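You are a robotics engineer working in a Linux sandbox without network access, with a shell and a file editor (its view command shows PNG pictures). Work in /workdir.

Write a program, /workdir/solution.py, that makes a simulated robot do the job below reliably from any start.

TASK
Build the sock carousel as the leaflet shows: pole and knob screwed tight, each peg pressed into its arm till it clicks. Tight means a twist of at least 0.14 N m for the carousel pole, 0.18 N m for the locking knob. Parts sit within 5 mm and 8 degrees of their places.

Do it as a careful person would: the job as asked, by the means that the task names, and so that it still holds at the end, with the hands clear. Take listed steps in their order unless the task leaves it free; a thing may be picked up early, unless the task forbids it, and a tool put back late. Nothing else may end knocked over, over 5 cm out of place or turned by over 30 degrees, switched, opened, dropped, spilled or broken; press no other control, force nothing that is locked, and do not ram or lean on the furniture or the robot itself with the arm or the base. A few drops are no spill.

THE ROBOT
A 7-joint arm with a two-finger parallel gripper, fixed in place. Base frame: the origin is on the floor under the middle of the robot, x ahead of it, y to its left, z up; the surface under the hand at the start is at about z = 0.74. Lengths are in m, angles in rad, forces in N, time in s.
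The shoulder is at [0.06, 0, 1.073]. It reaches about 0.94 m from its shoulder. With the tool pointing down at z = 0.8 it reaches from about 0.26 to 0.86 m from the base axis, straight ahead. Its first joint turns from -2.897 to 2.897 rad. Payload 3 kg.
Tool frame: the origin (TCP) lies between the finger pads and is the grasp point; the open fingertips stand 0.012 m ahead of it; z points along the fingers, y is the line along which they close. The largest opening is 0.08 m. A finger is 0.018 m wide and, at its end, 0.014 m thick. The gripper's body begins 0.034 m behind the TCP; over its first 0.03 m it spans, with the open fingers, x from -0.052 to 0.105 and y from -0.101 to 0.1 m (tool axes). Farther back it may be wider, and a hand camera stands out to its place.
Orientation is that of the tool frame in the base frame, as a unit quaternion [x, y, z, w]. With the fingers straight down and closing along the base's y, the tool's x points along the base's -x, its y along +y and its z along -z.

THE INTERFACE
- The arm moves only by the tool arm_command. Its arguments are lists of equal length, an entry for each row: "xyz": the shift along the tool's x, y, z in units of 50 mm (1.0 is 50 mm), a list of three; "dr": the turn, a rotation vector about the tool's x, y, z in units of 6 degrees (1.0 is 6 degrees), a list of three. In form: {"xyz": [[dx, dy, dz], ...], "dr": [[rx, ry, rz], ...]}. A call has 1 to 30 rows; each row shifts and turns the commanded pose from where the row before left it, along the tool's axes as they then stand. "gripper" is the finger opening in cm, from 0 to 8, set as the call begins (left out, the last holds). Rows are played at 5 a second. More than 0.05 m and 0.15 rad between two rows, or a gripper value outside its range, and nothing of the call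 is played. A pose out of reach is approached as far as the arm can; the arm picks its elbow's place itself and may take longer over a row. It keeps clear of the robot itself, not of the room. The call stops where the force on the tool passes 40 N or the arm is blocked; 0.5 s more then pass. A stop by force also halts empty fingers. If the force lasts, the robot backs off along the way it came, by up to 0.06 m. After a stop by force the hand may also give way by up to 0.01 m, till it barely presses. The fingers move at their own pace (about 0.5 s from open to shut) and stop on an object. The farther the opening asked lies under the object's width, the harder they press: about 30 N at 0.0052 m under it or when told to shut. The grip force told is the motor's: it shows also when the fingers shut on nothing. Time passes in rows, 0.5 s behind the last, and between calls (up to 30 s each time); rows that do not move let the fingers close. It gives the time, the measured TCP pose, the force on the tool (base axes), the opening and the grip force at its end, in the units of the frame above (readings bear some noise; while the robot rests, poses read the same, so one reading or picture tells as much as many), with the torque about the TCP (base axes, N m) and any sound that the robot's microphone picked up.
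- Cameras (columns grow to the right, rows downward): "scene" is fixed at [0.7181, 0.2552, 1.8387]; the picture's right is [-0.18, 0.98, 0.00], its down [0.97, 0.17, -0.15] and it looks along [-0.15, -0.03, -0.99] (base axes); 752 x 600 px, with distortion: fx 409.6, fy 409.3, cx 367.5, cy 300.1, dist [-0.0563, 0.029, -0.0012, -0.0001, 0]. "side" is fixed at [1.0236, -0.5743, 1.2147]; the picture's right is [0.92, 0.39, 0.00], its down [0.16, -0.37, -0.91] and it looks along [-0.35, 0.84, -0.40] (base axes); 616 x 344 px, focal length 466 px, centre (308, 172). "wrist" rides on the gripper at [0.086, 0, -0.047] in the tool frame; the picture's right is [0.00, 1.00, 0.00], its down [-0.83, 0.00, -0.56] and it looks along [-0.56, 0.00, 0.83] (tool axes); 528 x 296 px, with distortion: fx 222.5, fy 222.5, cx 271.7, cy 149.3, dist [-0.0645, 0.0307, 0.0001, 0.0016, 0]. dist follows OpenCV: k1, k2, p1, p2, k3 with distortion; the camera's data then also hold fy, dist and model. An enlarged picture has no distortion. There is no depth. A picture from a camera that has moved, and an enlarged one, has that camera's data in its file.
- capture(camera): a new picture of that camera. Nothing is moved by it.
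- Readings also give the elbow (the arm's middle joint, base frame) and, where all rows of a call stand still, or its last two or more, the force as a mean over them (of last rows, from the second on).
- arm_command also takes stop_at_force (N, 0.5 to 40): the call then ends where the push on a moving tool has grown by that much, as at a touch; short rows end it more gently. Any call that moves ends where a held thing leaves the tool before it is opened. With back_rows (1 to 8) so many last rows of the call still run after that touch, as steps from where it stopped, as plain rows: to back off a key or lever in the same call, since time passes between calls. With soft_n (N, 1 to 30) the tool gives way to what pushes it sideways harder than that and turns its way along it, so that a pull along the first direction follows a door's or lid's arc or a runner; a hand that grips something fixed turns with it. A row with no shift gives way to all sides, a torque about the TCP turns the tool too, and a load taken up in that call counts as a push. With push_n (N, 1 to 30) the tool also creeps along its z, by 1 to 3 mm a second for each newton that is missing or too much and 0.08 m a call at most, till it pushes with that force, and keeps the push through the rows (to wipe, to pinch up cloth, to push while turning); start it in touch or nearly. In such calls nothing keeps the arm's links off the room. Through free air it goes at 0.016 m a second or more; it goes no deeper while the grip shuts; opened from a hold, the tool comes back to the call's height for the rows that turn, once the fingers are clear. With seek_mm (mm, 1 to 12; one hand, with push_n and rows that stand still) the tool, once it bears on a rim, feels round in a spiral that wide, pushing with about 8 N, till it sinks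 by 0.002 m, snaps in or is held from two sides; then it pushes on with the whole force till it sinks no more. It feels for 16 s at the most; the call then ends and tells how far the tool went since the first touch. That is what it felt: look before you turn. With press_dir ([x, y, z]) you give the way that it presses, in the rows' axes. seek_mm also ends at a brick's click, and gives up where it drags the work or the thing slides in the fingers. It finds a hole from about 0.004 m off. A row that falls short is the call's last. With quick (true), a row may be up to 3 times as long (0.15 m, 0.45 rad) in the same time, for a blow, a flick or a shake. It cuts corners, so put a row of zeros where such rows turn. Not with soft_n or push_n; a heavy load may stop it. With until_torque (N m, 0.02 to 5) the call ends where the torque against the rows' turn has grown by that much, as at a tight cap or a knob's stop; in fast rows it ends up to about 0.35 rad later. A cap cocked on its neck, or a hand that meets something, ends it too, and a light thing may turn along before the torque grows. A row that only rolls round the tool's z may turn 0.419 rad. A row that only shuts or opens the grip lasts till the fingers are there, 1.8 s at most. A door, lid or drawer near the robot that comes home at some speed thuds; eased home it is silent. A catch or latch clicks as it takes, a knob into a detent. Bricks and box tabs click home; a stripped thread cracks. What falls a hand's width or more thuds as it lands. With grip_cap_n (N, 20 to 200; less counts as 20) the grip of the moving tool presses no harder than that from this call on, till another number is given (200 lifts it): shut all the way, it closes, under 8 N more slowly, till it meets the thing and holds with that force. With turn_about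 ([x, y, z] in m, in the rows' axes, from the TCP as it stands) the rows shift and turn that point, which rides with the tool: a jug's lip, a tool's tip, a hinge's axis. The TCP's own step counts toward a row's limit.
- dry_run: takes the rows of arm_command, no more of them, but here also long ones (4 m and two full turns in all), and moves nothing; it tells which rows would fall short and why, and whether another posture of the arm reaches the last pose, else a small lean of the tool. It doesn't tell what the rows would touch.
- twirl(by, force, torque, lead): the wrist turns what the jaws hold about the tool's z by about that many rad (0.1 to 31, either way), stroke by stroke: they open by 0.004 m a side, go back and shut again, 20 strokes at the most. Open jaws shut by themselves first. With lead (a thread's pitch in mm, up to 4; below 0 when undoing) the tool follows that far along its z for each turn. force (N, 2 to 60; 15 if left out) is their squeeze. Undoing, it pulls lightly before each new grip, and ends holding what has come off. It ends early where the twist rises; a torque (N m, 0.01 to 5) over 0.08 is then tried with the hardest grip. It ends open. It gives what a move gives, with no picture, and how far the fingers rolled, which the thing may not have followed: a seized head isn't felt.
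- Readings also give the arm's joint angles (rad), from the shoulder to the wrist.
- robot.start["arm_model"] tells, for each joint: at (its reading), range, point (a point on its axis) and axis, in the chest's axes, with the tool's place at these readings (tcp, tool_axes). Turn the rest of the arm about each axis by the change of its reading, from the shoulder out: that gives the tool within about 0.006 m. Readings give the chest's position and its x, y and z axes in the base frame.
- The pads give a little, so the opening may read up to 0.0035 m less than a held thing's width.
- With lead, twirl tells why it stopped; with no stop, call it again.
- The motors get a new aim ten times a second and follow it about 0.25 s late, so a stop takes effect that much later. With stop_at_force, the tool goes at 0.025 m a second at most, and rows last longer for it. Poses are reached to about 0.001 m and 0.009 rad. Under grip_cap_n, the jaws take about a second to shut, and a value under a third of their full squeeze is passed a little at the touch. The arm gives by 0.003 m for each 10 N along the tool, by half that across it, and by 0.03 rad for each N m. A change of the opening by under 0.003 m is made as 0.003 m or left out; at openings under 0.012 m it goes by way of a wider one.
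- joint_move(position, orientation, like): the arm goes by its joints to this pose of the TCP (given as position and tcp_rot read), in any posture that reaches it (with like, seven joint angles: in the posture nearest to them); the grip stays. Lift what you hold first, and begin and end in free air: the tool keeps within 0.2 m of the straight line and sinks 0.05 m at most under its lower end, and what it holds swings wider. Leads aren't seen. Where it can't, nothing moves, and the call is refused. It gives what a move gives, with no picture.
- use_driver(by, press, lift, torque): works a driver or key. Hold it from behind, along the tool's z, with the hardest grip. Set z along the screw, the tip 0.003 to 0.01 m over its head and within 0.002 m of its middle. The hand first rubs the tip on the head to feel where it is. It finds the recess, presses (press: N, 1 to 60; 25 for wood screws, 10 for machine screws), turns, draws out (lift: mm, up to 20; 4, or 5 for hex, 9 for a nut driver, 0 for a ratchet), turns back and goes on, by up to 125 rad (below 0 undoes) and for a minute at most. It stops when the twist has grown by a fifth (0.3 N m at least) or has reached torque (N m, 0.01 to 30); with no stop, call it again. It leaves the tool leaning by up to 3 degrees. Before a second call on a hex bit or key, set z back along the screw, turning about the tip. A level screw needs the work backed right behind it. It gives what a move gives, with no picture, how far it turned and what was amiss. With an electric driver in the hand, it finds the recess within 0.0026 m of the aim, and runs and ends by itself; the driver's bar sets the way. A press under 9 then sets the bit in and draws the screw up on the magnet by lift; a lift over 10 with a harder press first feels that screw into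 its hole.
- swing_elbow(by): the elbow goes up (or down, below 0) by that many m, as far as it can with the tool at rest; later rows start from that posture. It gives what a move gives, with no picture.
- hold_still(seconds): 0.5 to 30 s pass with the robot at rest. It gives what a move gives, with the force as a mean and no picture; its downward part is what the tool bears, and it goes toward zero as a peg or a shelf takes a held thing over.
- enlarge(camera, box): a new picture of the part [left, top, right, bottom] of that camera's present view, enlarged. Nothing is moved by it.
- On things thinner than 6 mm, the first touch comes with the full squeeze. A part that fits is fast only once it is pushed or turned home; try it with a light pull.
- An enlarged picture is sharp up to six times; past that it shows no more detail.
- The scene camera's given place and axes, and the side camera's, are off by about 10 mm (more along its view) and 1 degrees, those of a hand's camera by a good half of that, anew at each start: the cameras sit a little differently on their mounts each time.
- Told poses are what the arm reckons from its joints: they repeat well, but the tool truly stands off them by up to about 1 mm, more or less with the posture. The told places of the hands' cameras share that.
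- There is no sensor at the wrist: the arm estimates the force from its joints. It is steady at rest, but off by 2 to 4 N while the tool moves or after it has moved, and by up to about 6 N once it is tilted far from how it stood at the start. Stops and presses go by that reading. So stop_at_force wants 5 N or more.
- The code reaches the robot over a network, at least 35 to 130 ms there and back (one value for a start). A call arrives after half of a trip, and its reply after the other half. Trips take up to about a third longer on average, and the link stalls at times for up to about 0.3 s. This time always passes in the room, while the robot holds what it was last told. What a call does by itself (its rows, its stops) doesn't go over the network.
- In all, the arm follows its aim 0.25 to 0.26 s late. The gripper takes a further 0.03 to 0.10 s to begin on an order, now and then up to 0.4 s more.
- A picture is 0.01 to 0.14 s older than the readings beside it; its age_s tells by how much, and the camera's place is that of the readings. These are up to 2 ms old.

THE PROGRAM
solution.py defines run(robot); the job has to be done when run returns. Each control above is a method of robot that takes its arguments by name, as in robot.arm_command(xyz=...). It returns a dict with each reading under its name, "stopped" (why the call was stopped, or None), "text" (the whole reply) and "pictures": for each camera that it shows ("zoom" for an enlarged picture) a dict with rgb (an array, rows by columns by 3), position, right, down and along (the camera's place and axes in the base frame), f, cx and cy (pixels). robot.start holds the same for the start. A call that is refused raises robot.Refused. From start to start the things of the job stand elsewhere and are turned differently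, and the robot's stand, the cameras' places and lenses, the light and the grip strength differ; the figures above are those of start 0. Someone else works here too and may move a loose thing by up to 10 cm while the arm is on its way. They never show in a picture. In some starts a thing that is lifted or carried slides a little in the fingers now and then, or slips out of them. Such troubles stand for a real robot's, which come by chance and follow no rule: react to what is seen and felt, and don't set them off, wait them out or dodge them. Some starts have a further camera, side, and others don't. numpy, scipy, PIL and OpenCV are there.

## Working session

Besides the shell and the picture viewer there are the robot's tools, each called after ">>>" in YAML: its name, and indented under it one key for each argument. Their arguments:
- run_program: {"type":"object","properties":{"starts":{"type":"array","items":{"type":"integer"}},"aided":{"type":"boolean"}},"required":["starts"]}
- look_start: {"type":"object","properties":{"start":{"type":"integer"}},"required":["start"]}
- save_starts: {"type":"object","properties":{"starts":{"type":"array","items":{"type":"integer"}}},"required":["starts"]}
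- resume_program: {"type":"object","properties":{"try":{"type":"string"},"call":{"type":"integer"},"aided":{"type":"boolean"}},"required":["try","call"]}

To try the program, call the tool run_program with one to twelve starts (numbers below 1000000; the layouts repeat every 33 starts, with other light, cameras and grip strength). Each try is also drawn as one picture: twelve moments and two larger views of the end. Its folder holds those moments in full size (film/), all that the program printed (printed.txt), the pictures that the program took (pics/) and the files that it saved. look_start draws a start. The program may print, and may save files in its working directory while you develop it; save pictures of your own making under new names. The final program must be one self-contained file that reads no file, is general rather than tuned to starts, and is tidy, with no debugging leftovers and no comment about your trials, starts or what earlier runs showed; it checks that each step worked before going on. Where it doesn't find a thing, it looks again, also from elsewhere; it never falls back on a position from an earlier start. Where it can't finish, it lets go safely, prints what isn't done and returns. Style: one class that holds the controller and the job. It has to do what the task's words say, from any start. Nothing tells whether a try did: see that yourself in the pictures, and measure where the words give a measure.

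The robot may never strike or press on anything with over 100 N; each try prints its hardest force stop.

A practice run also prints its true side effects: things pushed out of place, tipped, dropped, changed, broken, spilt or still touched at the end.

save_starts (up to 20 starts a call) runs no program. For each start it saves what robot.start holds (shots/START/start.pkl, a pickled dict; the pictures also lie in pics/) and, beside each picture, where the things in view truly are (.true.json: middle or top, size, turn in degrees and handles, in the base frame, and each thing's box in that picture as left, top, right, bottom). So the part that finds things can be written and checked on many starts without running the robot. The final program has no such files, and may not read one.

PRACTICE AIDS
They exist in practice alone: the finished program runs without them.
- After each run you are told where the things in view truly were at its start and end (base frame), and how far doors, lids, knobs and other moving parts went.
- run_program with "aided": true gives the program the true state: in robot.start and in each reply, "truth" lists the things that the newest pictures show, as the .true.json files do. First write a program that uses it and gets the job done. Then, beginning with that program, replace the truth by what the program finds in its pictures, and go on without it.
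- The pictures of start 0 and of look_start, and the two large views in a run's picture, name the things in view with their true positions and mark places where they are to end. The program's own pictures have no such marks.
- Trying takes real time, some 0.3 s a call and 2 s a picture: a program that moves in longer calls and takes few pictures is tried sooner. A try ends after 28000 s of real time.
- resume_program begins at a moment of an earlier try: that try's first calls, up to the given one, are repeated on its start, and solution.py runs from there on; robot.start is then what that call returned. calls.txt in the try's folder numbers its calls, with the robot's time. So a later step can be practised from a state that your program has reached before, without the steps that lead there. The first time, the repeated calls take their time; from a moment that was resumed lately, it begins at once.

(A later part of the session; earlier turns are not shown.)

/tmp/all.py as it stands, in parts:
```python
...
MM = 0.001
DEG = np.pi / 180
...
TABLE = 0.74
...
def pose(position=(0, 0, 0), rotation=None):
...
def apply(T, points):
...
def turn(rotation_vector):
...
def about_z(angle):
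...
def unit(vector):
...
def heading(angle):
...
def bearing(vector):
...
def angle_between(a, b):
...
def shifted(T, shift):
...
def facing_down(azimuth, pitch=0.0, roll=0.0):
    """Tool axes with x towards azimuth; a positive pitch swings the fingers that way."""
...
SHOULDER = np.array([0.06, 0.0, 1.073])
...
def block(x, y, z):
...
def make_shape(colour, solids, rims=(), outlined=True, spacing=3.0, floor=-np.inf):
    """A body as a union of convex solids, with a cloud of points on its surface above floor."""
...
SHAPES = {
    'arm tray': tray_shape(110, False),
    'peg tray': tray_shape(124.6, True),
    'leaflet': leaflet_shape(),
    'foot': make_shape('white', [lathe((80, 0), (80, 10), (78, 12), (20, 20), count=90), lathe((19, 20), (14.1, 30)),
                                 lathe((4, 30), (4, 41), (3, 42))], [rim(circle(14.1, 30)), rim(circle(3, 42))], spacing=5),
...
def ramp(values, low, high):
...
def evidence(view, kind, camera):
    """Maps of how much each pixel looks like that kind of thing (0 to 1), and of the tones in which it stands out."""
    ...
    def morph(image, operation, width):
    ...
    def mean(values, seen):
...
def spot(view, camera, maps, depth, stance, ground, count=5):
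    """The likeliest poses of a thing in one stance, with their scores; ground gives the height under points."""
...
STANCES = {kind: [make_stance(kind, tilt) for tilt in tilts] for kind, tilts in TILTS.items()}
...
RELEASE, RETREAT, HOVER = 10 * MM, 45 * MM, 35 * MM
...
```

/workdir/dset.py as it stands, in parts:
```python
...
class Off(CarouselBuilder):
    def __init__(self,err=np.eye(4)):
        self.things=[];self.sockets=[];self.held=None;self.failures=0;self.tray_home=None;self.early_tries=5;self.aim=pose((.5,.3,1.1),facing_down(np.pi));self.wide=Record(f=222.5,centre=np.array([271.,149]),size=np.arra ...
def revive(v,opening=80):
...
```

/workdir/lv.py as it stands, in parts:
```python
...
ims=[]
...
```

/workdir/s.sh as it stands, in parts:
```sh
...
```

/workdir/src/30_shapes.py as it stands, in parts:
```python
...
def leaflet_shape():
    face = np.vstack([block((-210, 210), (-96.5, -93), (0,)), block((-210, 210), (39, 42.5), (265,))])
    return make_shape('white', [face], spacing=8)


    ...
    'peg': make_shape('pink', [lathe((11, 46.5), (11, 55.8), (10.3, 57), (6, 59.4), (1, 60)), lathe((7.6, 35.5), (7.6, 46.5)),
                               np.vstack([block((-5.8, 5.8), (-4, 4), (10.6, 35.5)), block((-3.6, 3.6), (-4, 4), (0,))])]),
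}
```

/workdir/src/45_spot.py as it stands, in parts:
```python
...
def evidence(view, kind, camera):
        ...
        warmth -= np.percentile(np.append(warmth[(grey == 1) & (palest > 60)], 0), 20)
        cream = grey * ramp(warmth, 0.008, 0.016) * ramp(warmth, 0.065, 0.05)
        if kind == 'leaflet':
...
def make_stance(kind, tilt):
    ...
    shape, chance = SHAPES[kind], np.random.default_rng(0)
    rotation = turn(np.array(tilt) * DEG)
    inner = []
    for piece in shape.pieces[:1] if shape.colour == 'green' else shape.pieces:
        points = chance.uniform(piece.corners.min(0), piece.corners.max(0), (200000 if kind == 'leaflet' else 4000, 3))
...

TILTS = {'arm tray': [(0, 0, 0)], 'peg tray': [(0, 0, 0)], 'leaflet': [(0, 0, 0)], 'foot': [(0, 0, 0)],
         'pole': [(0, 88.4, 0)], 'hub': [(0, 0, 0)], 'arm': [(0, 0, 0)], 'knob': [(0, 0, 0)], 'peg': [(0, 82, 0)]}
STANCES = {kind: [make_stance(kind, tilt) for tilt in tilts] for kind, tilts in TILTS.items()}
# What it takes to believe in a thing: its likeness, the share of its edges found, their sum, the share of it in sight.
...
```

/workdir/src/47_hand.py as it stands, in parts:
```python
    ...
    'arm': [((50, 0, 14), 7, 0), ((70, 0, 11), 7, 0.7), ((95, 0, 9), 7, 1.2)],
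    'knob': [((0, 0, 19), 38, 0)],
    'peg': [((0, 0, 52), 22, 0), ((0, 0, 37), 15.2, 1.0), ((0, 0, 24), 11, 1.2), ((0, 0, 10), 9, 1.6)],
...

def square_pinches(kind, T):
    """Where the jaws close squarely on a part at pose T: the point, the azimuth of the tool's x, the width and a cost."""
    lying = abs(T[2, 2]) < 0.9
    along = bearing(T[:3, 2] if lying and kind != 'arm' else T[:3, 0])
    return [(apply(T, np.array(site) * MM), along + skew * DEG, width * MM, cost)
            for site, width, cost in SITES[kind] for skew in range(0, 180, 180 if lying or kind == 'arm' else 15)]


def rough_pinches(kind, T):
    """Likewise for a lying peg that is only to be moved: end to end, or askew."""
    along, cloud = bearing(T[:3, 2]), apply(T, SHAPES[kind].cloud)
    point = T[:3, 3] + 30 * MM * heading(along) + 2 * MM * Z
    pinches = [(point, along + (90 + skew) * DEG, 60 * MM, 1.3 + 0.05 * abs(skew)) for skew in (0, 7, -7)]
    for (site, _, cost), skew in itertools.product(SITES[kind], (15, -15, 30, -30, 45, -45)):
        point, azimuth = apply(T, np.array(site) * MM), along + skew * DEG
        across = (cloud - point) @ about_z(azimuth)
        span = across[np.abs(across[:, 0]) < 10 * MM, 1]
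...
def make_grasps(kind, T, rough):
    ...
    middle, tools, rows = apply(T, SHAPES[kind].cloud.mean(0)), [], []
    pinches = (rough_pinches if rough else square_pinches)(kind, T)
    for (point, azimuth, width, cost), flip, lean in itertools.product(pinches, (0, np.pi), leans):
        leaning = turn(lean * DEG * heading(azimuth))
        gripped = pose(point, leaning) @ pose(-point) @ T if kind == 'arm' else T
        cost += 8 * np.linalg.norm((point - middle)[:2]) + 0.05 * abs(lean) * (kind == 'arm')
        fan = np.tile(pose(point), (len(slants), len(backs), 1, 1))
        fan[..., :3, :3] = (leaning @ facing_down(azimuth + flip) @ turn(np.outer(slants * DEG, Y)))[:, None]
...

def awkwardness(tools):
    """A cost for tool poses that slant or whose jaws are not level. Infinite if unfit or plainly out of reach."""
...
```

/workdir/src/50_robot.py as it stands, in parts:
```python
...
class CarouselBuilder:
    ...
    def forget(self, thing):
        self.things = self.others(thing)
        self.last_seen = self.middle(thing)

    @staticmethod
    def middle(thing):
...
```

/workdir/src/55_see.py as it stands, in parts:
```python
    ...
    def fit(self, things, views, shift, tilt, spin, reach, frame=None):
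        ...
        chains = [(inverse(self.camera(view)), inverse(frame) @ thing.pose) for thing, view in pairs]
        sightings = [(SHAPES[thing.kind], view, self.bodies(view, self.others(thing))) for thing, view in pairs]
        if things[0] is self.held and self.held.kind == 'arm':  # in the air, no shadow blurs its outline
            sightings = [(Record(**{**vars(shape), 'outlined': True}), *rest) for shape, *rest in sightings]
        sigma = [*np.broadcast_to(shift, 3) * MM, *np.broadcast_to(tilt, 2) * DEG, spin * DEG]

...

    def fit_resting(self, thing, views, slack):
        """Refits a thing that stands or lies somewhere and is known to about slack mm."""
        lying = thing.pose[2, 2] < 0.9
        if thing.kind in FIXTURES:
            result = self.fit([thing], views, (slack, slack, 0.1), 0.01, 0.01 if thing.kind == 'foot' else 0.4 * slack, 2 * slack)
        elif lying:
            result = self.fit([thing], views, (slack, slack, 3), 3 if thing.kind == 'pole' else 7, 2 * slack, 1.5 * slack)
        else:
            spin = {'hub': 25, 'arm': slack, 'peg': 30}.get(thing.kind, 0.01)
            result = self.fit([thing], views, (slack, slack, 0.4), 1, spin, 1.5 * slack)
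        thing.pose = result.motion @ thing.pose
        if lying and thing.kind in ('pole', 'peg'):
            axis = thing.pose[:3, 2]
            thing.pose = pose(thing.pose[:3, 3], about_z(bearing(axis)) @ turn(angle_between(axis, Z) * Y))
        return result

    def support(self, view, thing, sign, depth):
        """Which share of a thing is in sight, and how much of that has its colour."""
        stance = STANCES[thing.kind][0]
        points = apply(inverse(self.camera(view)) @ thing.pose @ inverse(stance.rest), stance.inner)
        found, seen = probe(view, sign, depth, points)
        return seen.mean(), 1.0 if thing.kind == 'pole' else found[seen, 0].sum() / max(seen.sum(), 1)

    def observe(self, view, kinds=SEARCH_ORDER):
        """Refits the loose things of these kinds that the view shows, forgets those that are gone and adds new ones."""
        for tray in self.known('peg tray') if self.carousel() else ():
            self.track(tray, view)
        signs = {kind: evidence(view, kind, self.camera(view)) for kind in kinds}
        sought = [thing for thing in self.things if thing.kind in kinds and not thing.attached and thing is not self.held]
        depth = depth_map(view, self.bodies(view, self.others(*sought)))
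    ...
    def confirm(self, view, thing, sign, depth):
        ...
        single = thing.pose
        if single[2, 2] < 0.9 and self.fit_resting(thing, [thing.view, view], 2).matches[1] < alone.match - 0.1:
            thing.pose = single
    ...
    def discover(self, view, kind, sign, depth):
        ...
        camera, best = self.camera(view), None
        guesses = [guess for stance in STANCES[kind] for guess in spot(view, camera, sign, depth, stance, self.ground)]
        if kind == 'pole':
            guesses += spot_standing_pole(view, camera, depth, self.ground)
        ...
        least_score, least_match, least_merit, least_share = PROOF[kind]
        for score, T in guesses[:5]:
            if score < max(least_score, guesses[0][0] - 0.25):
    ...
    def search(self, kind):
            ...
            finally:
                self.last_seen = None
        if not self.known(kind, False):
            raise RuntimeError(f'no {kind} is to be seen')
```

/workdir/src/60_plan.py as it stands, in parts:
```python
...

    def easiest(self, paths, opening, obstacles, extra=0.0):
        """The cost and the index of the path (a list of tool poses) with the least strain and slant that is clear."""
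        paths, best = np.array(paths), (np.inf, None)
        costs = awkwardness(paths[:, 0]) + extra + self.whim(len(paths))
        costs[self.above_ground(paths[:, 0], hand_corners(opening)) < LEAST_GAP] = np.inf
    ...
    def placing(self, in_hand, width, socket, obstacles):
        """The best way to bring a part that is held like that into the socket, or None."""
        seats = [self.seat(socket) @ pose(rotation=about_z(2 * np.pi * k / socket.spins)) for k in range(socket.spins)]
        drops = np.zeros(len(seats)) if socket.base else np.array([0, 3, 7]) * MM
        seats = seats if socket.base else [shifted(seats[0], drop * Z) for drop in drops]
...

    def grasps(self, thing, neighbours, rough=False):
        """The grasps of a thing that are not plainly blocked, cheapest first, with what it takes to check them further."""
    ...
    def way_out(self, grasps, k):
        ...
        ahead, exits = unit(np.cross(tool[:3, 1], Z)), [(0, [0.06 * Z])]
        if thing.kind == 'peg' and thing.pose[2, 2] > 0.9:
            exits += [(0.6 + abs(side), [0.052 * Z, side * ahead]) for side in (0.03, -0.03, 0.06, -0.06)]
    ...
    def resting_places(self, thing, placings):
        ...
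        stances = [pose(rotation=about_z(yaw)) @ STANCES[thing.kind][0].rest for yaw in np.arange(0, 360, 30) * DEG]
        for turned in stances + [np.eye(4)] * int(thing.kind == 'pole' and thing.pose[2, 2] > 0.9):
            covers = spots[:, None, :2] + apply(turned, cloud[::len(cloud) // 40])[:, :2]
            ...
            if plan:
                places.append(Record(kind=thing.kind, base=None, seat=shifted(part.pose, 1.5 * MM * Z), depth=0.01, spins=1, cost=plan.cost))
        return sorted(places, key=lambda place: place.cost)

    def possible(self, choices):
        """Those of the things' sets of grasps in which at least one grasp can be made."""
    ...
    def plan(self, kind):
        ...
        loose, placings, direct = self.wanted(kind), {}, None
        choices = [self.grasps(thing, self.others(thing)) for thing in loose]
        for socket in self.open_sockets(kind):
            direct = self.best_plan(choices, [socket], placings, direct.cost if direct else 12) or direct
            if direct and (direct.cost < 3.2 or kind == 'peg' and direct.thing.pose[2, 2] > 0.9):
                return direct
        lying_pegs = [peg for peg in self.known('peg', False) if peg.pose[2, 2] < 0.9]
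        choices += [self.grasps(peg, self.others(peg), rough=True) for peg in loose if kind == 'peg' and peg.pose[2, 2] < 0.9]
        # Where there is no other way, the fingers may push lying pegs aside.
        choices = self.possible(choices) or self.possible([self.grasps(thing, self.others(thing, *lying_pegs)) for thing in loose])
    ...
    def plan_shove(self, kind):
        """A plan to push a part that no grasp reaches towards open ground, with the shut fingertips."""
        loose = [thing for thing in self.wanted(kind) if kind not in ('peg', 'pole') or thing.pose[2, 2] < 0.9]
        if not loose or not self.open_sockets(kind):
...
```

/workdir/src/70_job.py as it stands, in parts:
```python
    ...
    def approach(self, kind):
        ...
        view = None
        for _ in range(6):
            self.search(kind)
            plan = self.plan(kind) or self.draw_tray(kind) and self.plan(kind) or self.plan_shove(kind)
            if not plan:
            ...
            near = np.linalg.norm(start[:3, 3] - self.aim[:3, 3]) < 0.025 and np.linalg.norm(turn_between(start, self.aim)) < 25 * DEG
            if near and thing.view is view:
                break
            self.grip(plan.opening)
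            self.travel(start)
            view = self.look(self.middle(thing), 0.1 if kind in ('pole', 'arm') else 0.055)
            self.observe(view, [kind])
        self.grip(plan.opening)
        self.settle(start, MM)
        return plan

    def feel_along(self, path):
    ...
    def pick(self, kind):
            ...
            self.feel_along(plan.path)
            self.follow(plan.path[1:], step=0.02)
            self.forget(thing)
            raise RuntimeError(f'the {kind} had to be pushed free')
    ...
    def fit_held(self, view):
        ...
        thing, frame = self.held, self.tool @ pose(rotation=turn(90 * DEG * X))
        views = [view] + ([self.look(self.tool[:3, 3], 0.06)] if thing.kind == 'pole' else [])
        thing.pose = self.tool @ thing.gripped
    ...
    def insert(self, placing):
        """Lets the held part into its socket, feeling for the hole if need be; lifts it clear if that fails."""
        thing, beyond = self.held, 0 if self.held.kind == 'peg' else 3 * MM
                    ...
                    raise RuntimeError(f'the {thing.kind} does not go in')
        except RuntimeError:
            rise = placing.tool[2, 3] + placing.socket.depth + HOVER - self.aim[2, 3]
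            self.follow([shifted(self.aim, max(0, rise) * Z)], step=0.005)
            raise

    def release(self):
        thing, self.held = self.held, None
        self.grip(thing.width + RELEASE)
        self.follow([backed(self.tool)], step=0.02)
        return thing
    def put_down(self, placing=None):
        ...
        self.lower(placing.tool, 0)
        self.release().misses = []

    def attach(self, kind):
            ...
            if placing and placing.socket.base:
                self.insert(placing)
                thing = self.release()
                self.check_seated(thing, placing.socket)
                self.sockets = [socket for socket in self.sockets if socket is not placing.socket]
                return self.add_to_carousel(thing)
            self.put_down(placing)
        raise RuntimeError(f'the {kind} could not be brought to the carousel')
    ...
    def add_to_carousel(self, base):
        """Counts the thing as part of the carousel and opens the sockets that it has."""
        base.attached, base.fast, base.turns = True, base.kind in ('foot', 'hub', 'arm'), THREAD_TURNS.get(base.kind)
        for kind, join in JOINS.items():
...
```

View /workdir/v/a.png

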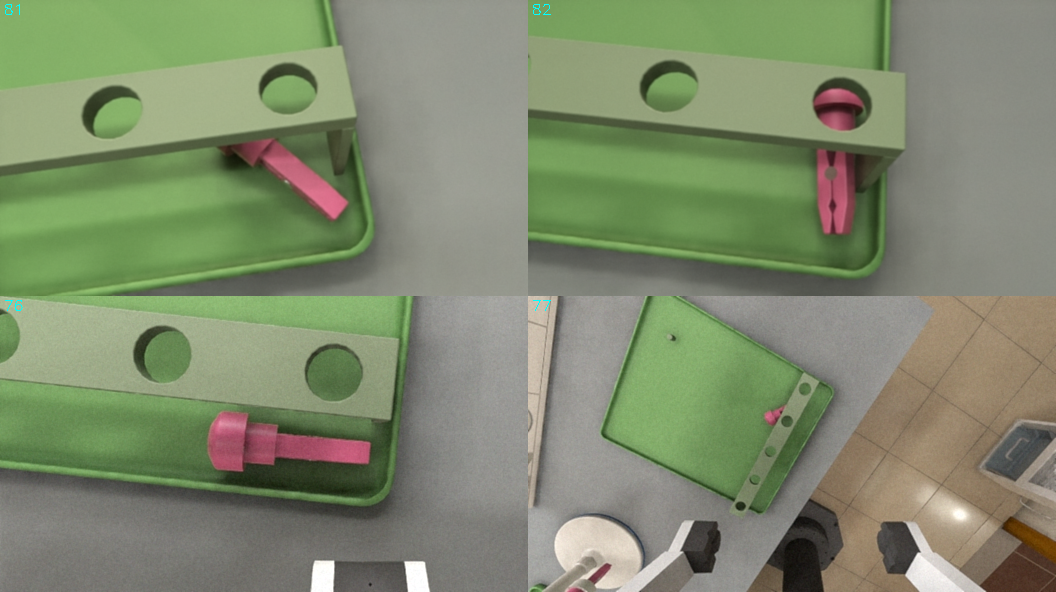

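```bash
cd /workdir && ./s.sh 029_start46 446 474 | cut -c1-140; ./s.sh 029_start46 476 580 | grep "fit\|^!\|plan\|went\|release" | cut -c1-140
```

```text
 .191 479.9 [ 57.3 733.2 759.1] F [-0.8 -0.2 0.0] Mz 0.19 o 0.007
 .192 482.9 [ 57.1 733.4 818.8] F [-1.4 0.3 -1.6] Mz -0.03 o 0.007
> insert
> view_from 0.17
 .193 490.0 [ 266. 634.2 1030.1] F [-1.4 0.0 -1.6] Mz 0.09 o 0.007
 .194 493.2 [ 357.6 567.5 1002.9] F [-1.6 -1.2 -0.7] Mz 0.09 o 0.007
look 41
 fit hub [41] match [0.95] n 202 [ 0.1 -0.3 -0.1] [ 0. -0. 0.3 0. ] at [338.9 629.1 891.9] tilt 0.0
 .196 495.2 [289. 633.3 968.7] F [-0.5 -1.2 -0.6] Mz 0.12 o 0.007
 .197 496.6 [288.6 632.7 947.9] F [-2.0 -1.1 -0.8] Mz -0.01 o 0.007
look 42
 fit arm [42] match [0.83] n 183 [0.1 0. 0.2] [1. 0.2 1.1 0. ] at [338.8 628.1 933.9] tilt 1.2
 fit hub [42] match [1.] n 6 [-0.1 0.1 0. ] [ 0. -0. 0.3 0. ] at [338.9 629. 891.9] tilt 0.0
 .199 497.6 [289. 633.4 941.7] F [-1.2 -1.6 -0.5] Mz 0.04 o 0.007
look 43
 fit arm [43] match [0.76] n 184 [ 0.1 -0.2 -0.1] [-0.7 0.2 2.2 -0. ] at [339.4 629.8 928.2] tilt 2.1
 fit arm [43] match [0.88] n 192 [ 0.9 -2.9 0. ] [-0.6 0.4 8.8 -0. ] at [339.8 629.2 936.8] tilt 7.9
 fit hub [43] match [1.] n 3 [-0. 0.2 0. ] [-0. -0. 0.2 0. ] at [338.9 628.9 891.9] tilt 0.0
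 .201 498.7 [289.4 632.2 933.3] F [0.2 -1.1 -0.6] Mz 0.0 o 0.007
 .202 499.5 [289.3 632.3 933.3] F [0.0 -1.1 -0.4] Mz 0.0 o 0.007
 .203 500.3 [289.4 633.5 932.9] F [-0.1 -1.3 -1.2] Mz 0.05 o 0.007
 .204 501.1 [288.4 633.4 933.6] F [1.5 -1.9 -1.4] Mz 0.07 o 0.007
 .205 502.5 [289.2 633.7 925.1] F [-0.4 -0.7 -1.2] Mz 0.11 o 0.007 stopped in row 4: touch
 .206 507.5 [288.1 633.8 912.3] F [-1.3 -0.9 0.0] Mz 0.14 o 0.007 went: [-0.0007 -0.0002 -0.0126] stopped in row 2: it sank and bears again 
 .207 508.6 [288.1 633.7 912.5] F [-1.2 -0.6 -2.2] Mz 0.08 o 0.007 stopped in row 2: touch
 .208 511.6 [288.4 633.4 968. ] F [-0.4 -0.6 -2.0] Mz -0.02 o 0.007
! insert RuntimeError('the arm does not go in')
> release
 plan arm [ 88. 659. 759.] c0.4 slant 0 lean 0 w7 o21 2 in_hand [-50. -0. 14.1]
 fit peg tray [44] match [0.] n 0 [0. 0. 0.] [0. 0. 0. 0.] at [626.8 501.3 740. ] tilt 0.0
 fit peg tray [44] match [0.] n 0 [0. 0. 0.] [0. 0. 0. 0.] at [626.8 501.3 740. ] tilt 0.0
 fit arm [44] match [0.9] n 97 [-1.9 -0.5 -0.1] [-0. -0.1 0.3 0. ] at [165.3 659.5 750.9] tilt 0.1
 fit arm [44] match [1.] n 76 [-1. 0.8 0. ] [ 0.1 -0.1 0.2 0. ] at [ 13.1 795.7 743.7] tilt 0.4
 plan arm [ 86. 659. 759.] c0.4 slant 0 lean 0 w7 o21 2 in_hand [-50. -0. 14.]
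 fit hub [45] match [0.95] n 188 [ 0.1 -0.2 0. ] [-0. -0. 0. 0.] at [338.7 629.2 891.9] tilt 0.0
 fit arm [46] match [0.87] n 180 [-1. 2.1 0.1] [-1.4 0.6 8.5 0. ] at [341.5 628.3 938.7] tilt 8.3
 fit hub [46] match [1.] n 9 [ 0.3 0.2 -0. ] [-0. 0. -0.4 -0. ] at [338.5 629.1 891.9] tilt 0.0
 fit arm [47] match [0.82] n 180 [-0.8 2. 0.3] [-1. 0.6 5.2 0. ] at [337.2 629.5 924.6] tilt 3.2
 fit hub [47] match [0.] n 1 [ 0. 0. -0.] [-0. 0. 0. 0.] at [338.7 629.2 891.9] tilt 0.0
 .232 555.9 [287.4 634.3 917.4] F [-0.8 -0.6 -1.1] Mz -0.03 o 0.0062 went: [-0.0011 0.0004 -0.0012] stopped in row 2: it sank and bears agai
! insert RuntimeError('the arm does not go in')
 fit hub [48] match [0.95] n 203 [-0.1 -0.3 -0. ] [ 0. -0. -1.9 -0. ] at [338.8 629.6 891.9] tilt 0.0
 fit arm [49] match [0.72] n 192 [-1.1 2.5 0.2] [-0. 0.5 6.9 0. ] at [339.5 629. 934.4] tilt 1.9
 fit arm [49] match [0.87] n 175 [-2. 3.9 -0.1] [-0.9 0.7 14.9 -0. ] at [341.6 629. 940. ] tilt 9.8
 fit hub [49] match [1.] n 7 [-0.2 0.3 0. ] [ 0. -0. 0.5 0. ] at [339. 629.3 891.9] tilt 0.0
 fit arm [50] match [0.89] n 180 [-1.1 2.2 0.1] [-1.1 0.6 8.6 0. ] at [336.4 629. 923.9] tilt 6.2
 fit hub [50] match [0.] n 0 [0. 0. 0.] [0. 0. 0. 0.] at [338.8 629.6 891.9] tilt 0.0
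 .244 586.0 [289. 633.2 917.7] F [-0.8 0.7 4.9] Mz 0.1 o 0.0062 went: [0.0002 -0.0027 -0.0016]
> release
 fit arm [51] match [0.88] n 129 [ 0.1 -2.7 -0.5] [ 1.2 -0.4 1.6 0. ] at [339.1 629.1 898.3] tilt 4.0
 plan arm [ 92. 787. 753.] c0.8 slant 15 lean 0 w7 o21 2 in_hand [44.5 -0. 29.7]
 fit peg tray [52] match [0.] n 0 [0. 0. 0.] [0. 0. 0. 0.] at [626.8 501.3 740. ] tilt 0.0
 fit peg tray [52] match [0.] n 0 [0. 0. 0.] [0. 0. 0. 0.] at [626.8 501.3 740. ] tilt 0.0
 fit arm [52] match [1.] n 91 [ 0.1 -1.2 0.1] [-0. -0.7 -0.2 -0. ] at [ 13.3 794.8 742.8] tilt 1.1
 plan arm [ 92. 785. 753.] c0.4 slant 15 lean 0 w7 o21 2 in_hand [44.2 -0. 30.3]
```

```bash
cd /workdir && ./s.sh 029_start46 380 446 | grep "plan\|fit arm" | cut -c1-130 | tail -5; ./s.sh 029_start46 474 486 | cut -c1-110;  OMP_NUM_THREADS=1 python3 lv.py 029_start46 42r 43r 43 44 46 50
```

```text
 fit arm [39] match [0.88] n 116 [ 1.1 1.1 -0.4] [-0.3 0.9 0.7 0. ] at [339.4 629.1 898.8] tilt 4.1
 plan arm [ 86. 731. 753.] c0.7 slant 0 lean 0 w7 o21 2 in_hand [-50. 0. 14.1]
 fit arm [40] match [1.] n 102 [ 0.1 -0.8 0.1] [ 0. 0.5 -0.1 -0. ] at [ 7.3 739.4 744.7] tilt 0.3
 fit arm [40] match [1.] n 103 [ 2. -1.5 0.1] [-0.1 0.7 1. -0. ] at [ 14.1 795.3 743.9] tilt 0.3
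 plan arm [ 86. 730. 753.] c0.3 slant 0 lean 0 w7 o21 2 in_hand [-50.1 0. 13.7]
! insert RuntimeError('the arm does not go in')
@ 208 advance arm 1
> attach arm
> put_down
 .209 516.9 [116.6 659.3 806.4] F [-1.0 -1.7 -1.6] Mz 0.08 o 0.007
 .210 519.5 [117.3 659.6 762.5] F [-1.5 -0.7 1.6] Mz 0.12 o 0.007
> release
 .211 520.5 [117.4 659.5 761.3] F [-1.8 -1.0 -0.4] Mz 0.09 o 0.0169
 .212 521.7 [123.4 660. 806.7] F [-0.9 0.0 -1.3] Mz 0.01 o 0.0169
> pick arm
 plan arm [ 88. 659. 759.] c0.4 slant 0 lean 0 w7 o21 2 in_hand [-50. -0. 14.1]
```

View /workdir/v/a.png

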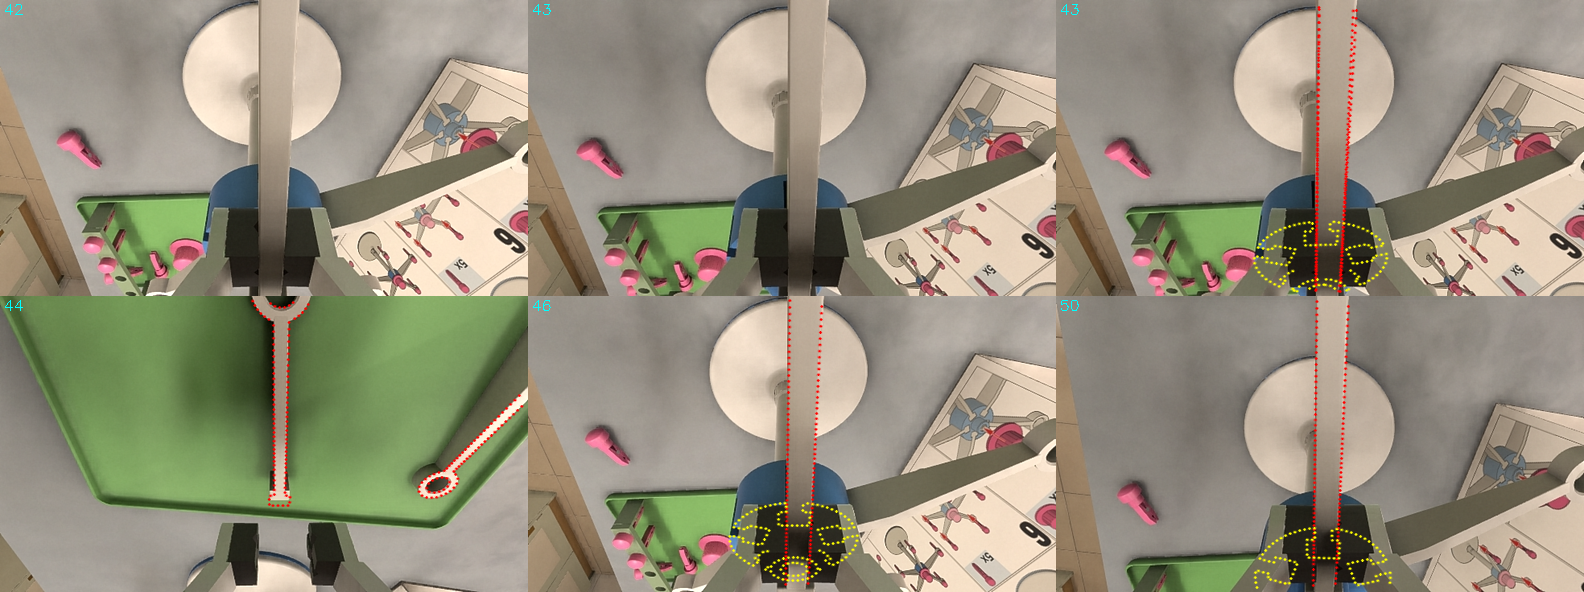

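```bash
cd /workdir && cat > /tmp/e.py <<'E'
from ed import *
rep('''([self.look(self.tool[:3, 3], 0.06)] if thing.kind == 'pole' else [])''','''([self.look(self.tool[:3, 3], 1)] if thing.kind in ('pole', 'arm') else [])''')
rep('''        sightings = [(SHAPES[thing.kind], view, self.bodies(view, self.others(thing))) for thing, view in pairs]
        if things[0] is self.held and self.held.kind == 'arm':  # in the air, no shadow blurs its outline
            sightings = [(Record(**{**vars(shape), 'outlined': True}), *rest) for shape, *rest in sightings]
''','''        shapes = OUTLINES if overturned(things[0]) or things[0] is self.held and self.held.kind == 'arm' else SHAPES
        sightings = [(shapes[thing.kind], view, self.bodies(view, self.others(thing))) for thing, view in pairs]
''')
rep('''block((-3.6, 3.6), (-4, 4), (0,))])]),
}
''','''block((-3.6, 3.6), (-4, 4), (0,))])]),
}
# Shadows blur the outline of a hub or an arm that stands on something; otherwise it counts.
OUTLINES = {**SHAPES, 'arm': Record(**{**vars(SHAPES['arm']), 'outlined': True}), 'hub': Record(**{**vars(SHAPES['hub']), 'rims': []})}


def lying(thing):
    return thing.pose[2, 2] < 0.9


def overturned(thing):
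    """Whether a part has to be set upright before it can go on."""
    return lying(thing) and thing.kind in ('hub', 'arm', 'knob')
''')
rep("    rotation = turn(np.array(tilt) * DEG)\n","    rotation = turn(tilt[1] * DEG * Y) @ turn(tilt[0] * DEG * X)\n")
rep('''TILTS = {'arm tray': [(0, 0, 0)], 'peg tray': [(0, 0, 0)], 'leaflet': [(0, 0, 0)], 'foot': [(0, 0, 0)],
         'pole': [(0, 88.4, 0)], 'hub': [(0, 0, 0)], 'arm': [(0, 0, 0)], 'knob': [(0, 0, 0)], 'peg': [(0, 82, 0)]}
''','''# How things rest, as roll and pitch in degrees: first the usual way, then the ways in which they may have fallen.
TILTS = {'arm tray': [(0, 0)], 'peg tray': [(0, 0)], 'leaflet': [(0, 0)], 'foot': [(0, 0)], 'pole': [(0, 88.4)], 'peg': [(0, 82)],
         'hub': [(0, 0), (0, 90), (0, 148), (0, 180)], 'knob': [(0, 0), (0, 116), (0, 180)],
         'arm': [(0, 0), (90, -3.3), (-90, -3.3), (180, 6.7)]}
''')
fun('fit_resting','''
    def fit_resting(self, thing, views, slack):
        """Refits a thing that stands or lies somewhere and is known to about slack mm."""
        if thing.kind in FIXTURES:
            result = self.fit([thing], views, (slack, slack, 0.1), 0.01, 0.01 if thing.kind == 'foot' else 0.4 * slack, 2 * slack)
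        elif lying(thing):
            result = self.fit([thing], views, (slack, slack, 3), 3 if thing.kind == 'pole' else 7, 2 * slack, 1.5 * slack)
        else:
            result = self.fit_standing(thing, views, slack)
        thing.pose = result.motion @ thing.pose
        if lying(thing) and thing.kind != 'arm':
            axis = thing.pose[:3, 2]
            thing.pose = pose(thing.pose[:3, 3], about_z(bearing(axis)) @ turn(angle_between(axis, Z) * Y))
        return result

    def fit_standing(self, thing, views, slack):
        """Fits a part as standing flat on the ground, unless it fits much better as propped on something."""
        before, spin = thing.pose, {'hub': 25, 'arm': slack, 'peg': 30}.get(thing.kind, 0.01)
        level = before[2, 3] if thing.kind == 'peg' else min(self.ground(self.middle(thing)[None])[0], TABLE + 0.02)
        thing.pose = flat = pose((*before[:2, 3], level), about_z(bearing(before[:3, 0])))
        result = self.fit([thing], views, (slack, slack, 0.5), 1, spin, 1.5 * slack)
        if result.match < 0.85 and result.count > 25 and thing.kind in ('hub', 'arm', 'knob'):
            thing.pose = before
            propped = self.fit([thing], views, (slack, slack, 6), 8, spin, 2 * slack)
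            if propped.match > max(0.65, result.match + 0.13):
                return propped
            thing.pose = flat
        return result
''')
rep('''        if single[2, 2] < 0.9 and self.fit_resting(''','''        if lying(thing) and self.fit_resting(''')
rep('''        guesses = [guess for stance in STANCES[kind] for guess in spot(view, camera, sign, depth, stance, self.ground)]
''','''        stances = STANCES[kind] if kind in self.fallen else STANCES[kind][:1]
        guesses = [guess for stance in stances for guess in spot(view, camera, sign, depth, stance, self.ground)]
''')
rep("        for score, T in guesses[:5]:","        for score, T in guesses[:5 * len(stances)]:")
rep('''        self.last_seen = self.middle(thing)
''','''        self.last_seen = self.middle(thing)
        self.fallen.add(thing.kind)
''')
rep('''        self.last_seen = None
        self.camera_error''','''        self.last_seen = None
        self.fallen = set()
        self.camera_error''')
# grasps
rep('''    'knob': [((0, 0, 19), 38, 0)],''','''    'arm on its side': [((36, 0, 11), 22, 0), ((137, 0, 5), 10, 0.3)],
    'knob': [((0, 0, 19), 38, 0), ((0, 0, 1), 60.6, 2.0)],''')
fun('square_pinches','''
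def square_pinches(kind, T):
    """Where the jaws close squarely on a part at pose T: the point, the azimuth of the tool's x, the width and a cost."""
    level = abs(T[2, 2]) < 0.9
    along = bearing(T[:3, 2] if level and kind != 'arm' else T[:3, 0])
    sites = SITES['arm on its side' if kind == 'arm' and abs(T[2, 1]) > 0.7 else kind]
    return [(apply(T, np.array(site) * MM), along + skew * DEG, width * MM, cost)
            for site, width, cost in sites for skew in range(0, 180, 180 if level or kind == 'arm' else 15)]


def squaring(kind, T, jaws):
    """The turn, as a rotation vector, by which jaws that close along a direction square up a part at pose T."""
    own = jaws @ T[:3, :3]
    across = T[:3, :3] @ (own * ((np.abs(own) == np.abs(own).max()) if kind == 'arm' else (1, 1, 0)))
    return unit(np.cross(across, jaws)) * angle_between(across, jaws)
''')
rep('''    pinches = (rough_pinches if rough else square_pinches)(kind, T)
''','''    askew = rough and kind == 'peg'
    pinches = (rough_pinches if askew else square_pinches)(kind, T)
''')
rep('''        gripped = pose(point, leaning) @ pose(-point) @ T if kind == 'arm' else T
        cost += 8 * np.linalg.norm((point - middle)[:2]) + 0.05 * abs(lean) * (kind == 'arm')
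''','''        twist = np.zeros(3) if askew else squaring(kind, T, leaning @ heading(azimuth + np.pi / 2))
        gripped = pose(point, turn(twist)) @ pose(-point) @ T
        cost += 8 * np.linalg.norm((point - middle)[:2]) + 3 * np.linalg.norm(twist)
''')
fun('awkwardness','''
def awkwardness(tools, most_lean=0.35):
    """A cost for tool poses that slant or whose jaws are not level. Infinite if unfit or plainly out of reach."""
    slant, lean = np.arccos(np.clip(-tools[:, 2, 2], -1, 1)), np.abs(tools[:, 2, 1])
    wrist = tools[:, :3, 3] - 0.207 * tools[:, :3, 2] - SHOULDER
    along = (wrist * tools[:, :3, 2]).sum(1)
    stretch = np.hypot(along, np.linalg.norm(wrist - along[:, None] * tools[:, :3, 2], axis=1) - 0.088)
    return np.where((slant < 95 * DEG) & (lean < most_lean) & (stretch < 0.72), 0.5 * slant ** 2 + (lean / most_lean) ** 2, np.inf)
''')
rep("    def easiest(self, paths, opening, obstacles, extra=0.0):","    def easiest(self, paths, opening, obstacles, extra=0.0, most_lean=0.35):")
rep("costs = awkwardness(paths[:, 0]) + extra","costs = awkwardness(paths[:, 0], most_lean) + extra")
rep('''        seats = [self.seat(socket) @ pose(rotation=about_z(2 * np.pi * k / socket.spins)) for k in range(socket.spins)]
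''','''        if not socket.base and socket.righting:
            return self.righting(in_hand, width, socket, obstacles)
        seats = [self.seat(socket) @ pose(rotation=about_z(2 * np.pi * k / socket.spins)) for k in range(socket.spins)]
''')
rep('''    def grasps(self, thing, neighbours, rough=False):''','''    def righting(self, in_hand, width, place, obstacles):
        """Like placing, for an overturned part: it is let go low and as nearly upright as can be, to topple the rest of the way."""
        shape, is_arm, opening = SHAPES[place.kind], place.kind == 'arm', min(width + RELEASE, 0.08)
        angles = itertools.product(range(0, 360, 30), range(-60, 61, 10), (-60, 60) if is_arm else (0,))
        tools = np.array([pose(rotation=facing_down(*np.array(triple) * DEG)) for triple in angles])
        turned, middle = tools @ in_hand, np.append(shape.cloud.mean(0), 1)
        tools[:, :, 3] += place.seat @ middle - turned @ middle
        heights = self.above_ground(tools, apply(in_hand, shape.corners))
        drops = np.maximum(1.5 * MM, 12 * MM + heights - self.above_ground(tools, hand_corners(opening)))
        tools[:, 2, 3] += drops - heights
        extra = 3 * np.arccos(0.999 * turned[:, 2, 2]) + 70 * drops + 4 * is_arm * (1 - turned[:, :3, 0] @ place.seat[:3, 0])
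        cost, k = self.easiest([[T, backed(T), T, shifted(T, (place.depth + HOVER) * Z)] for T in tools], opening, obstacles, extra, 1)
        return None if k is None else Record(cost=cost / 2 + place.cost, socket=place, tool=tools[k], seat=tools[k] @ in_hand)

    def grasps(self, thing, neighbours, rough=False):''')
rep('''                places.append(Record(kind=thing.kind, base=None, seat=shifted(part.pose, 1.5 * MM * Z), depth=0.01, spins=1, cost=plan.cost))
        return sorted(places, key=lambda place: place.cost)
''','''                places.append(Record(kind=thing.kind, base=None, seat=shifted(part.pose, 1.5 * MM * Z), depth=0.01, spins=1,
                                     cost=plan.cost, righting=overturned(thing)))
        return sorted(places, key=lambda place: place.cost)[:3 if overturned(thing) else None]
''')
rep("int(thing.kind == 'pole' and thing.pose[2, 2] > 0.9)","int(thing.kind == 'pole' and not lying(thing))")
rep("        choices = [self.grasps(thing, self.others(thing)) for thing in loose]\n","        choices = [self.grasps(thing, self.others(thing)) for thing in loose if not overturned(thing)]\n")
rep("kind == 'peg' and direct.thing.pose[2, 2] > 0.9","kind == 'peg' and not lying(direct.thing)")
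rep('''        lying_pegs = [peg for peg in self.known('peg', False) if peg.pose[2, 2] < 0.9]
        choices += [self.grasps(peg, self.others(peg), rough=True) for peg in loose if kind == 'peg' and peg.pose[2, 2] < 0.9]
''','''        lying_pegs = list(filter(lying, self.known('peg', False)))
        choices += [self.grasps(thing, self.others(thing), rough=True) for thing in loose if lying(thing) and kind != 'pole']
''')
rep("if kind not in ('peg', 'pole') or thing.pose[2, 2] < 0.9]","if kind not in ('peg', 'pole') or lying(thing)]")
rep("        if thing.kind == 'peg' and thing.pose[2, 2] > 0.9:","        if thing.kind == 'peg' and not lying(thing):")
# job
rep('''        for _ in range(6):
            self.search(kind)
''','''        for looks in range(6):
            self.search(kind)
''')
rep('''            if near and thing.view is view:
                break
            self.grip(plan.opening)
            self.travel(start)
''','''            self.grip(plan.opening)
            if not (near and thing.view is view):
                self.travel(start)
            if near and thing.view is view or looks == 5:
                self.settle(start, MM)
                return plan
''')
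rep('''            self.observe(view, [kind])
        self.grip(plan.opening)
        self.settle(start, MM)
        return plan
''','''            self.observe(view, [kind])
''')
rep('''            self.follow(plan.path[1:], step=0.02)
            self.forget(thing)''','''            self.follow(plan.path[1:], step=0.005)
            self.forget(thing)''')
rep('''        self.release().misses = []
''','''        thing = self.release()
        thing.misses = []
        if placing.socket.righting:
            self.forget(thing)
''')
rep('''                self.insert(placing)
                thing = self.release()
                self.check_seated(thing, placing.socket)
''','''                thing = self.held
                self.insert(placing)
                self.check_seated(thing, placing.socket)
''')
rep('''        except RuntimeError:
            rise = placing.tool[2, 3] + placing.socket.depth + HOVER - self.aim[2, 3]
            self.follow([shifted(self.aim, max(0, rise) * Z)], step=0.005)
            raise
''','''        except RuntimeError:
            rise = placing.tool[2, 3] + placing.socket.depth + HOVER - self.aim[2, 3]
            self.follow([shifted(self.aim, max(0, rise) * Z)], step=0.005)
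            if self.held:
                raise
            self.grip(0.08)  # it has slipped out, and may have dropped into its socket
        else:
            self.release()
''')
rep('''"""Lets the held part into its socket, feeling for the hole if need be; lifts it clear if that fails."""''','''"""Lets the held part go in its socket, feeling for the hole if need be; lifts it clear if that fails."""''')
rep('''        base.attached, base.fast, base.turns = True''','''        self.things = self.others(base) + [base]
        base.attached, base.fast, base.turns = True''')
E
PYTHONPATH=$PYTHONPATH:. python3 /tmp/e.py; sed -i 's/self.things=\[\];self.sockets/self.fallen=set();self.things=[];self.sockets/' dset.py
cat > a2.py <<'E'
from dset import *
ims=[]
D=lambda c,t:(np.round(c.middle(t)*1e3).tolist(),'z',np.round(t.pose[:3,2],2).tolist(),round(getattr(t,'merit',0),2))
for k in (52,55,56,58,62,79):
    t0=time.time();c=snap('028_start8',283);c.fallen={'arm'};c.things=c.others(*c.known('arm',False));v=revive(c.L[k]['view']);c.observe(v,['arm'])
    print(k,[D(c,t) for t in c.known('arm',False)],round(time.time()-t0))
    if k in(55,56,62): ims.append(draw(v,[(OUTLINES['arm'],T) for _,T in c.bodies(v,c.known('arm',False))[1:]],1,str(k)))
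c=snap('029_start50',111);c.fallen={'hub'}
for k in (28,29,40,41,158,159):
    v=revive(c.L[k]['view']);c.observe(v,['hub']);print(k,[D(c,t) for t in c.known('hub',False)])
    if k in(29,41,159): ims.append(draw(v,c.bodies(v,c.known('hub',False))[1:],1,str(k)))
sheet(ims,3)
E
OMP_NUM_THREADS=1 python3 a2.py | sed 's/np.float64//g'
```

```text
52 [([731.0, 533.0, 751.0], 'z', [-0.76, 0.64, -0.04], (1.71))] 4
55 [([505.0, -308.0, 751.0], 'z', [-0.98, -0.17, -0.0], (1.8))] 9
56 [([560.0, 356.0, 750.0], 'z', [0.64, 0.77, -0.04], (1.95))] 6
58 [([560.0, 355.0, 750.0], 'z', [0.62, 0.78, -0.04], (1.84))] 6
62 [([567.0, 349.0, 750.0], 'z', [0.64, 0.77, -0.0], (1.92))] 5
79 [([791.0, 385.0, 752.0], 'z', [0.5, 0.87, -0.01], (1.58))] 10Traceback (most recent call last):
  File "/workdir/a2.py", line 8, in <module>
    c=snap('029_start50',111);c.fallen={'hub'}
  File "/workdir/dset.py", line 44, in snap
    c=Off();L=pickle.load(open(f'/workdir/runs/{run}/log.pkl','rb'));vars(c).update(pickle.load(open(f'/workdir/runs/{run}/snaps.pkl','rb'))[n])
                                                                                    ~~~~~~~~~~~~~~~~~~~~~~~~~~~~~~~~~~~~~~~~~~~~~~~~~~~~~~~~^^^
KeyError: 111
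```

```bash
cd /workdir && cat > a1.py <<'E'
from dset import *
D=lambda c,t:'%s z%s m%.2f'%(np.round(c.middle(t)*1e3),np.round(t.pose[:3,2],1),getattr(t,'merit',0))
for k in map(int,sys.argv[1:]):
    c=snap('028_start8',283);c.fallen={'arm'};c.things=c.others(*c.known('arm',False));v=revive(c.L[k]['view']);c.observe(v,['arm'])
    print(k,*[D(c,t) for t in c.known('arm',False)],end=' | ',flush=True)
E
seq 56 85 | xargs -n 15 -P2 env OMP_NUM_THREADS=1 python3 a1.py; echo; sed -i "s/for k in (52,55,56,58,62,79)/for k in (55,56,62)/; s/snap('029_start50',111)/snap('029_start50',$(grep '^@' runs/029_start50/debug.txt | grep 'hub 1$' | head -1 | cut -d' ' -f2))/" a2.py; OMP_NUM_THREADS=1 python3 a2.py | sed 's/np.float64//g' | tail -6
```

```text
71 [558. 355. 750.] z[ 0.6  0.8 -0. ] m1.81 | 56 [560. 356. 750.] z[ 0.6  0.8 -0. ] m1.95 | 72 [557. 354. 751.] z[0.6 0.8 0. ] m1.76 | 57 [940. 299. 751.] z[-0.1  0.1 -1. ] m1.59 | 58 [560. 355. 750.] z[ 0.6  0.8 -0. ] m1.84 | 73 [861. 343. 751.] z[0.5 0.9 0.1] m1.79 | 59 | 74 [556. 352. 750.] z[ 0.6  0.8 -0. ] m1.69 | 60 [554. 356. 750.] z[ 0.6  0.8 -0.1] m1.94 | 75 [564. 351. 751.] z[ 0.6  0.8 -0.1] m1.94 | 76 | 61 [557. 351. 750.] z[-0.5 -0.8 -0. ] m1.83 | 77 | 62 [567. 349. 750.] z[ 0.6  0.8 -0. ] m1.92 | 78 [559. 357. 750.] z[ 0.6  0.8 -0.1] m1.85 | 63 | 64 [353.   6. 750.] z[-0.5 -0.8 -0. ] m1.57 | 79 [791. 385. 752.] z[ 0.5  0.9 -0. ] m1.58 | 80 | 65 [559. 356. 750.] z[ 0.6  0.8 -0. ] m1.76 | 81 [ 537. -224.  750.] z[-1.   0.2  0. ] m1.72 | 66 [551. 363. 748.] z[-0.1  0.  -1. ] m1.74 | 67 | 82 [555. 357. 751.] z[ 0.6  0.8 -0.1] m1.95 | 68 [ 561. -246.  751.] z[ 1.  -0.2 -0. ] m1.75 | 83 | 84 [558. 355. 750.] z[0.6 0.8 0. ] m1.86 | 69 [553. 358. 750.] z[-0.5 -0.8 -0. ] m1.97 | 85 | 70 [559. 353. 751.] z[ 0.6  0.8 -0. ] m1.72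 | 
28 [([699.0, 300.0, 760.0], 'z', [0.0, -0.0, 1.0], (1.82))]
29 [([697.0, 299.0, 768.0], 'z', [0.16, -0.1, 0.98], (1.82))]
40 [([703.0, 298.0, 760.0], 'z', [0.0, -0.0, 1.0], (1.82))]
41 [([703.0, 297.0, 767.0], 'z', [0.15, -0.09, 0.99], (1.82))]
158 [([706.0, 298.0, 760.0], 'z', [0.0, 0.0, 1.0], (1.82))]
159 [([706.0, 298.0, 767.0], 'z', [0.14, -0.09, 0.99], (1.82))]
```

```bash
cd /workdir && cat > /tmp/e.py <<'E'
from ed import *
rep("ramp(warmth, 0.065, 0.05)","ramp(morph(warmth, cv2.MORPH_DILATE, 0), 0.065, 0.05)")
rep('''    face = np.vstack([block((-210, 210), (-96.5, -93), (0,)), block((-210, 210), (39, 42.5), (265,))])
    return make_shape('white', [face], spacing=8)
''','''    fold = block((-210, 210), (39, 42.5), (265,))
    return make_shape('white', [np.vstack([fold, block((-210, 210), y, (0,))]) for y in ((-96.5, -93), (93, 96.5))], spacing=8)
''')
rep("for piece in shape.pieces[:1] if shape.colour == 'green' else shape.pieces:","for piece in shape.pieces[:1] if shape.colour == 'green' or kind == 'leaflet' else shape.pieces:")
E
PYTHONPATH=$PYTHONPATH:. python3 /tmp/e.py; echo 57 64 68 73 79 81 56 66 | xargs -n 4 -P2 env OMP_NUM_THREADS=1 python3 a1.py; cat > tsurvey.py <<'E'
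from dset import *
import re
for run in sys.argv[1:]:
    s=int(run.split('start')[1])%33;th=alltruth(s)
    txt=open(f'runs/{run}/debug.txt').read().split('> calibrate')[0];n=len(re.findall(r'^look',txt,re.M))
    L=pickle.load(open(f'runs/{run}/log.pkl','rb'));out=[]
    for k in range(min(n,3)):
        c=Off();v=revive(L[k]['view']);c.observe(v,FIXTURES);o=''
        for t in c.things:
            d,e=compare(t.kind,t.pose,th);y=re.search(r' y(-?\d+)',d);bad=e>25 or (y and abs(int(y.group(1)))>5)
            if bad or t.kind=='leaflet': o+=t.kind[0]+'%d'%(t.merit*100-100)+('!(%s)'%d.split(' d')[1] if bad else '')+' '
        out.append(o)
    print(run[9:],'| '.join(out),end='; ',flush=True)
E
echo; R=$(ls runs | grep "^02[5689]"); echo $R | xargs -n 15 -P2 env OMP_NUM_THREADS=1 python3 tsurvey.py
```

```text
57 [940. 299. 751.] z[-0.1  0.1 -1. ] m1.59 | 64 [356.   5. 750.] z[-0.5 -0.8  0. ] m1.63 | 79 [789. 385. 752.] z[ 0.5  0.9 -0. ] m1.68 | 68 [ 558. -266.  750.] z[-1.   0.1 -0. ] m1.72 | 81 [ 536. -233.  751.] z[-1.   0.2  0. ] m1.83 | 56 [560. 356. 750.] z[ 0.6  0.8 -0. ] m1.95 | 73 [867. 339. 751.] z[0.5 0.9 0.1] m1.75 | 66 [557. 359. 749.] z[ 0.7  0.8 -0. ] m1.85 | 
13 l68 ; 1 ; 14 l71 ; 11 l70 ; 15 | p60!([20, -17, 0] y-0) l54 | p65!([20, -17, 0] y-0) ; 2 l71 | l75 | l75 ; 16 | l66 ; 3 l80 | l84 | l83 ; 19 | l73 ; 4 | l61 ; 6 | l58 ; 5 | l53!([77, -52, 0] y2) | l57 ; 0 l57 ; 10 l56 ; 8 l72 | l69 | l71 ; 17 | l64 | l60 ; 33 l62 | l66 | ; 18 l59 ; 34 l70 | l68 ; 37 l72 | l69 | ; 5 | l60!([-25, 7, 0] y3) ; 38 | l53 ; 7 ; 9 l65 ; 40 l57 | l73 | l62 ; 12 l69 | l65 ; 41 l71 | l72 | ; 46 l64 ; 48 l71 | l67 ; 50 l70!([23, 14, 0] y1) | l72 ; 
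```

```bash
cd /workdir && cat > a2.py <<'E'
from dset import *
ims=[]
for k in (73,79,81,64):
    c=snap('028_start8',283);c.fallen={'arm'};c.things=c.others(*c.known('arm',False));v=revive(c.L[k]['view']);c.observe(v,['arm'])
    ims.append(draw(v,[(OUTLINES['arm'],T) for _,T in c.bodies(v,c.known('arm',False))[1:]]+c.bodies(v,c.known('leaflet'))[1:],1,str(k)))
    if k==81: e=evidence(v,'arm',c.camera(v))
f=lambda a:np.dstack([np.clip(a,0,255).astype(np.uint8)]*3)
sheet(ims+[f(e[...,0]*255),f(e[...,2]*255)],3)
E
OMP_NUM_THREADS=1 python3 a2.py
```

```text
(no output)
```

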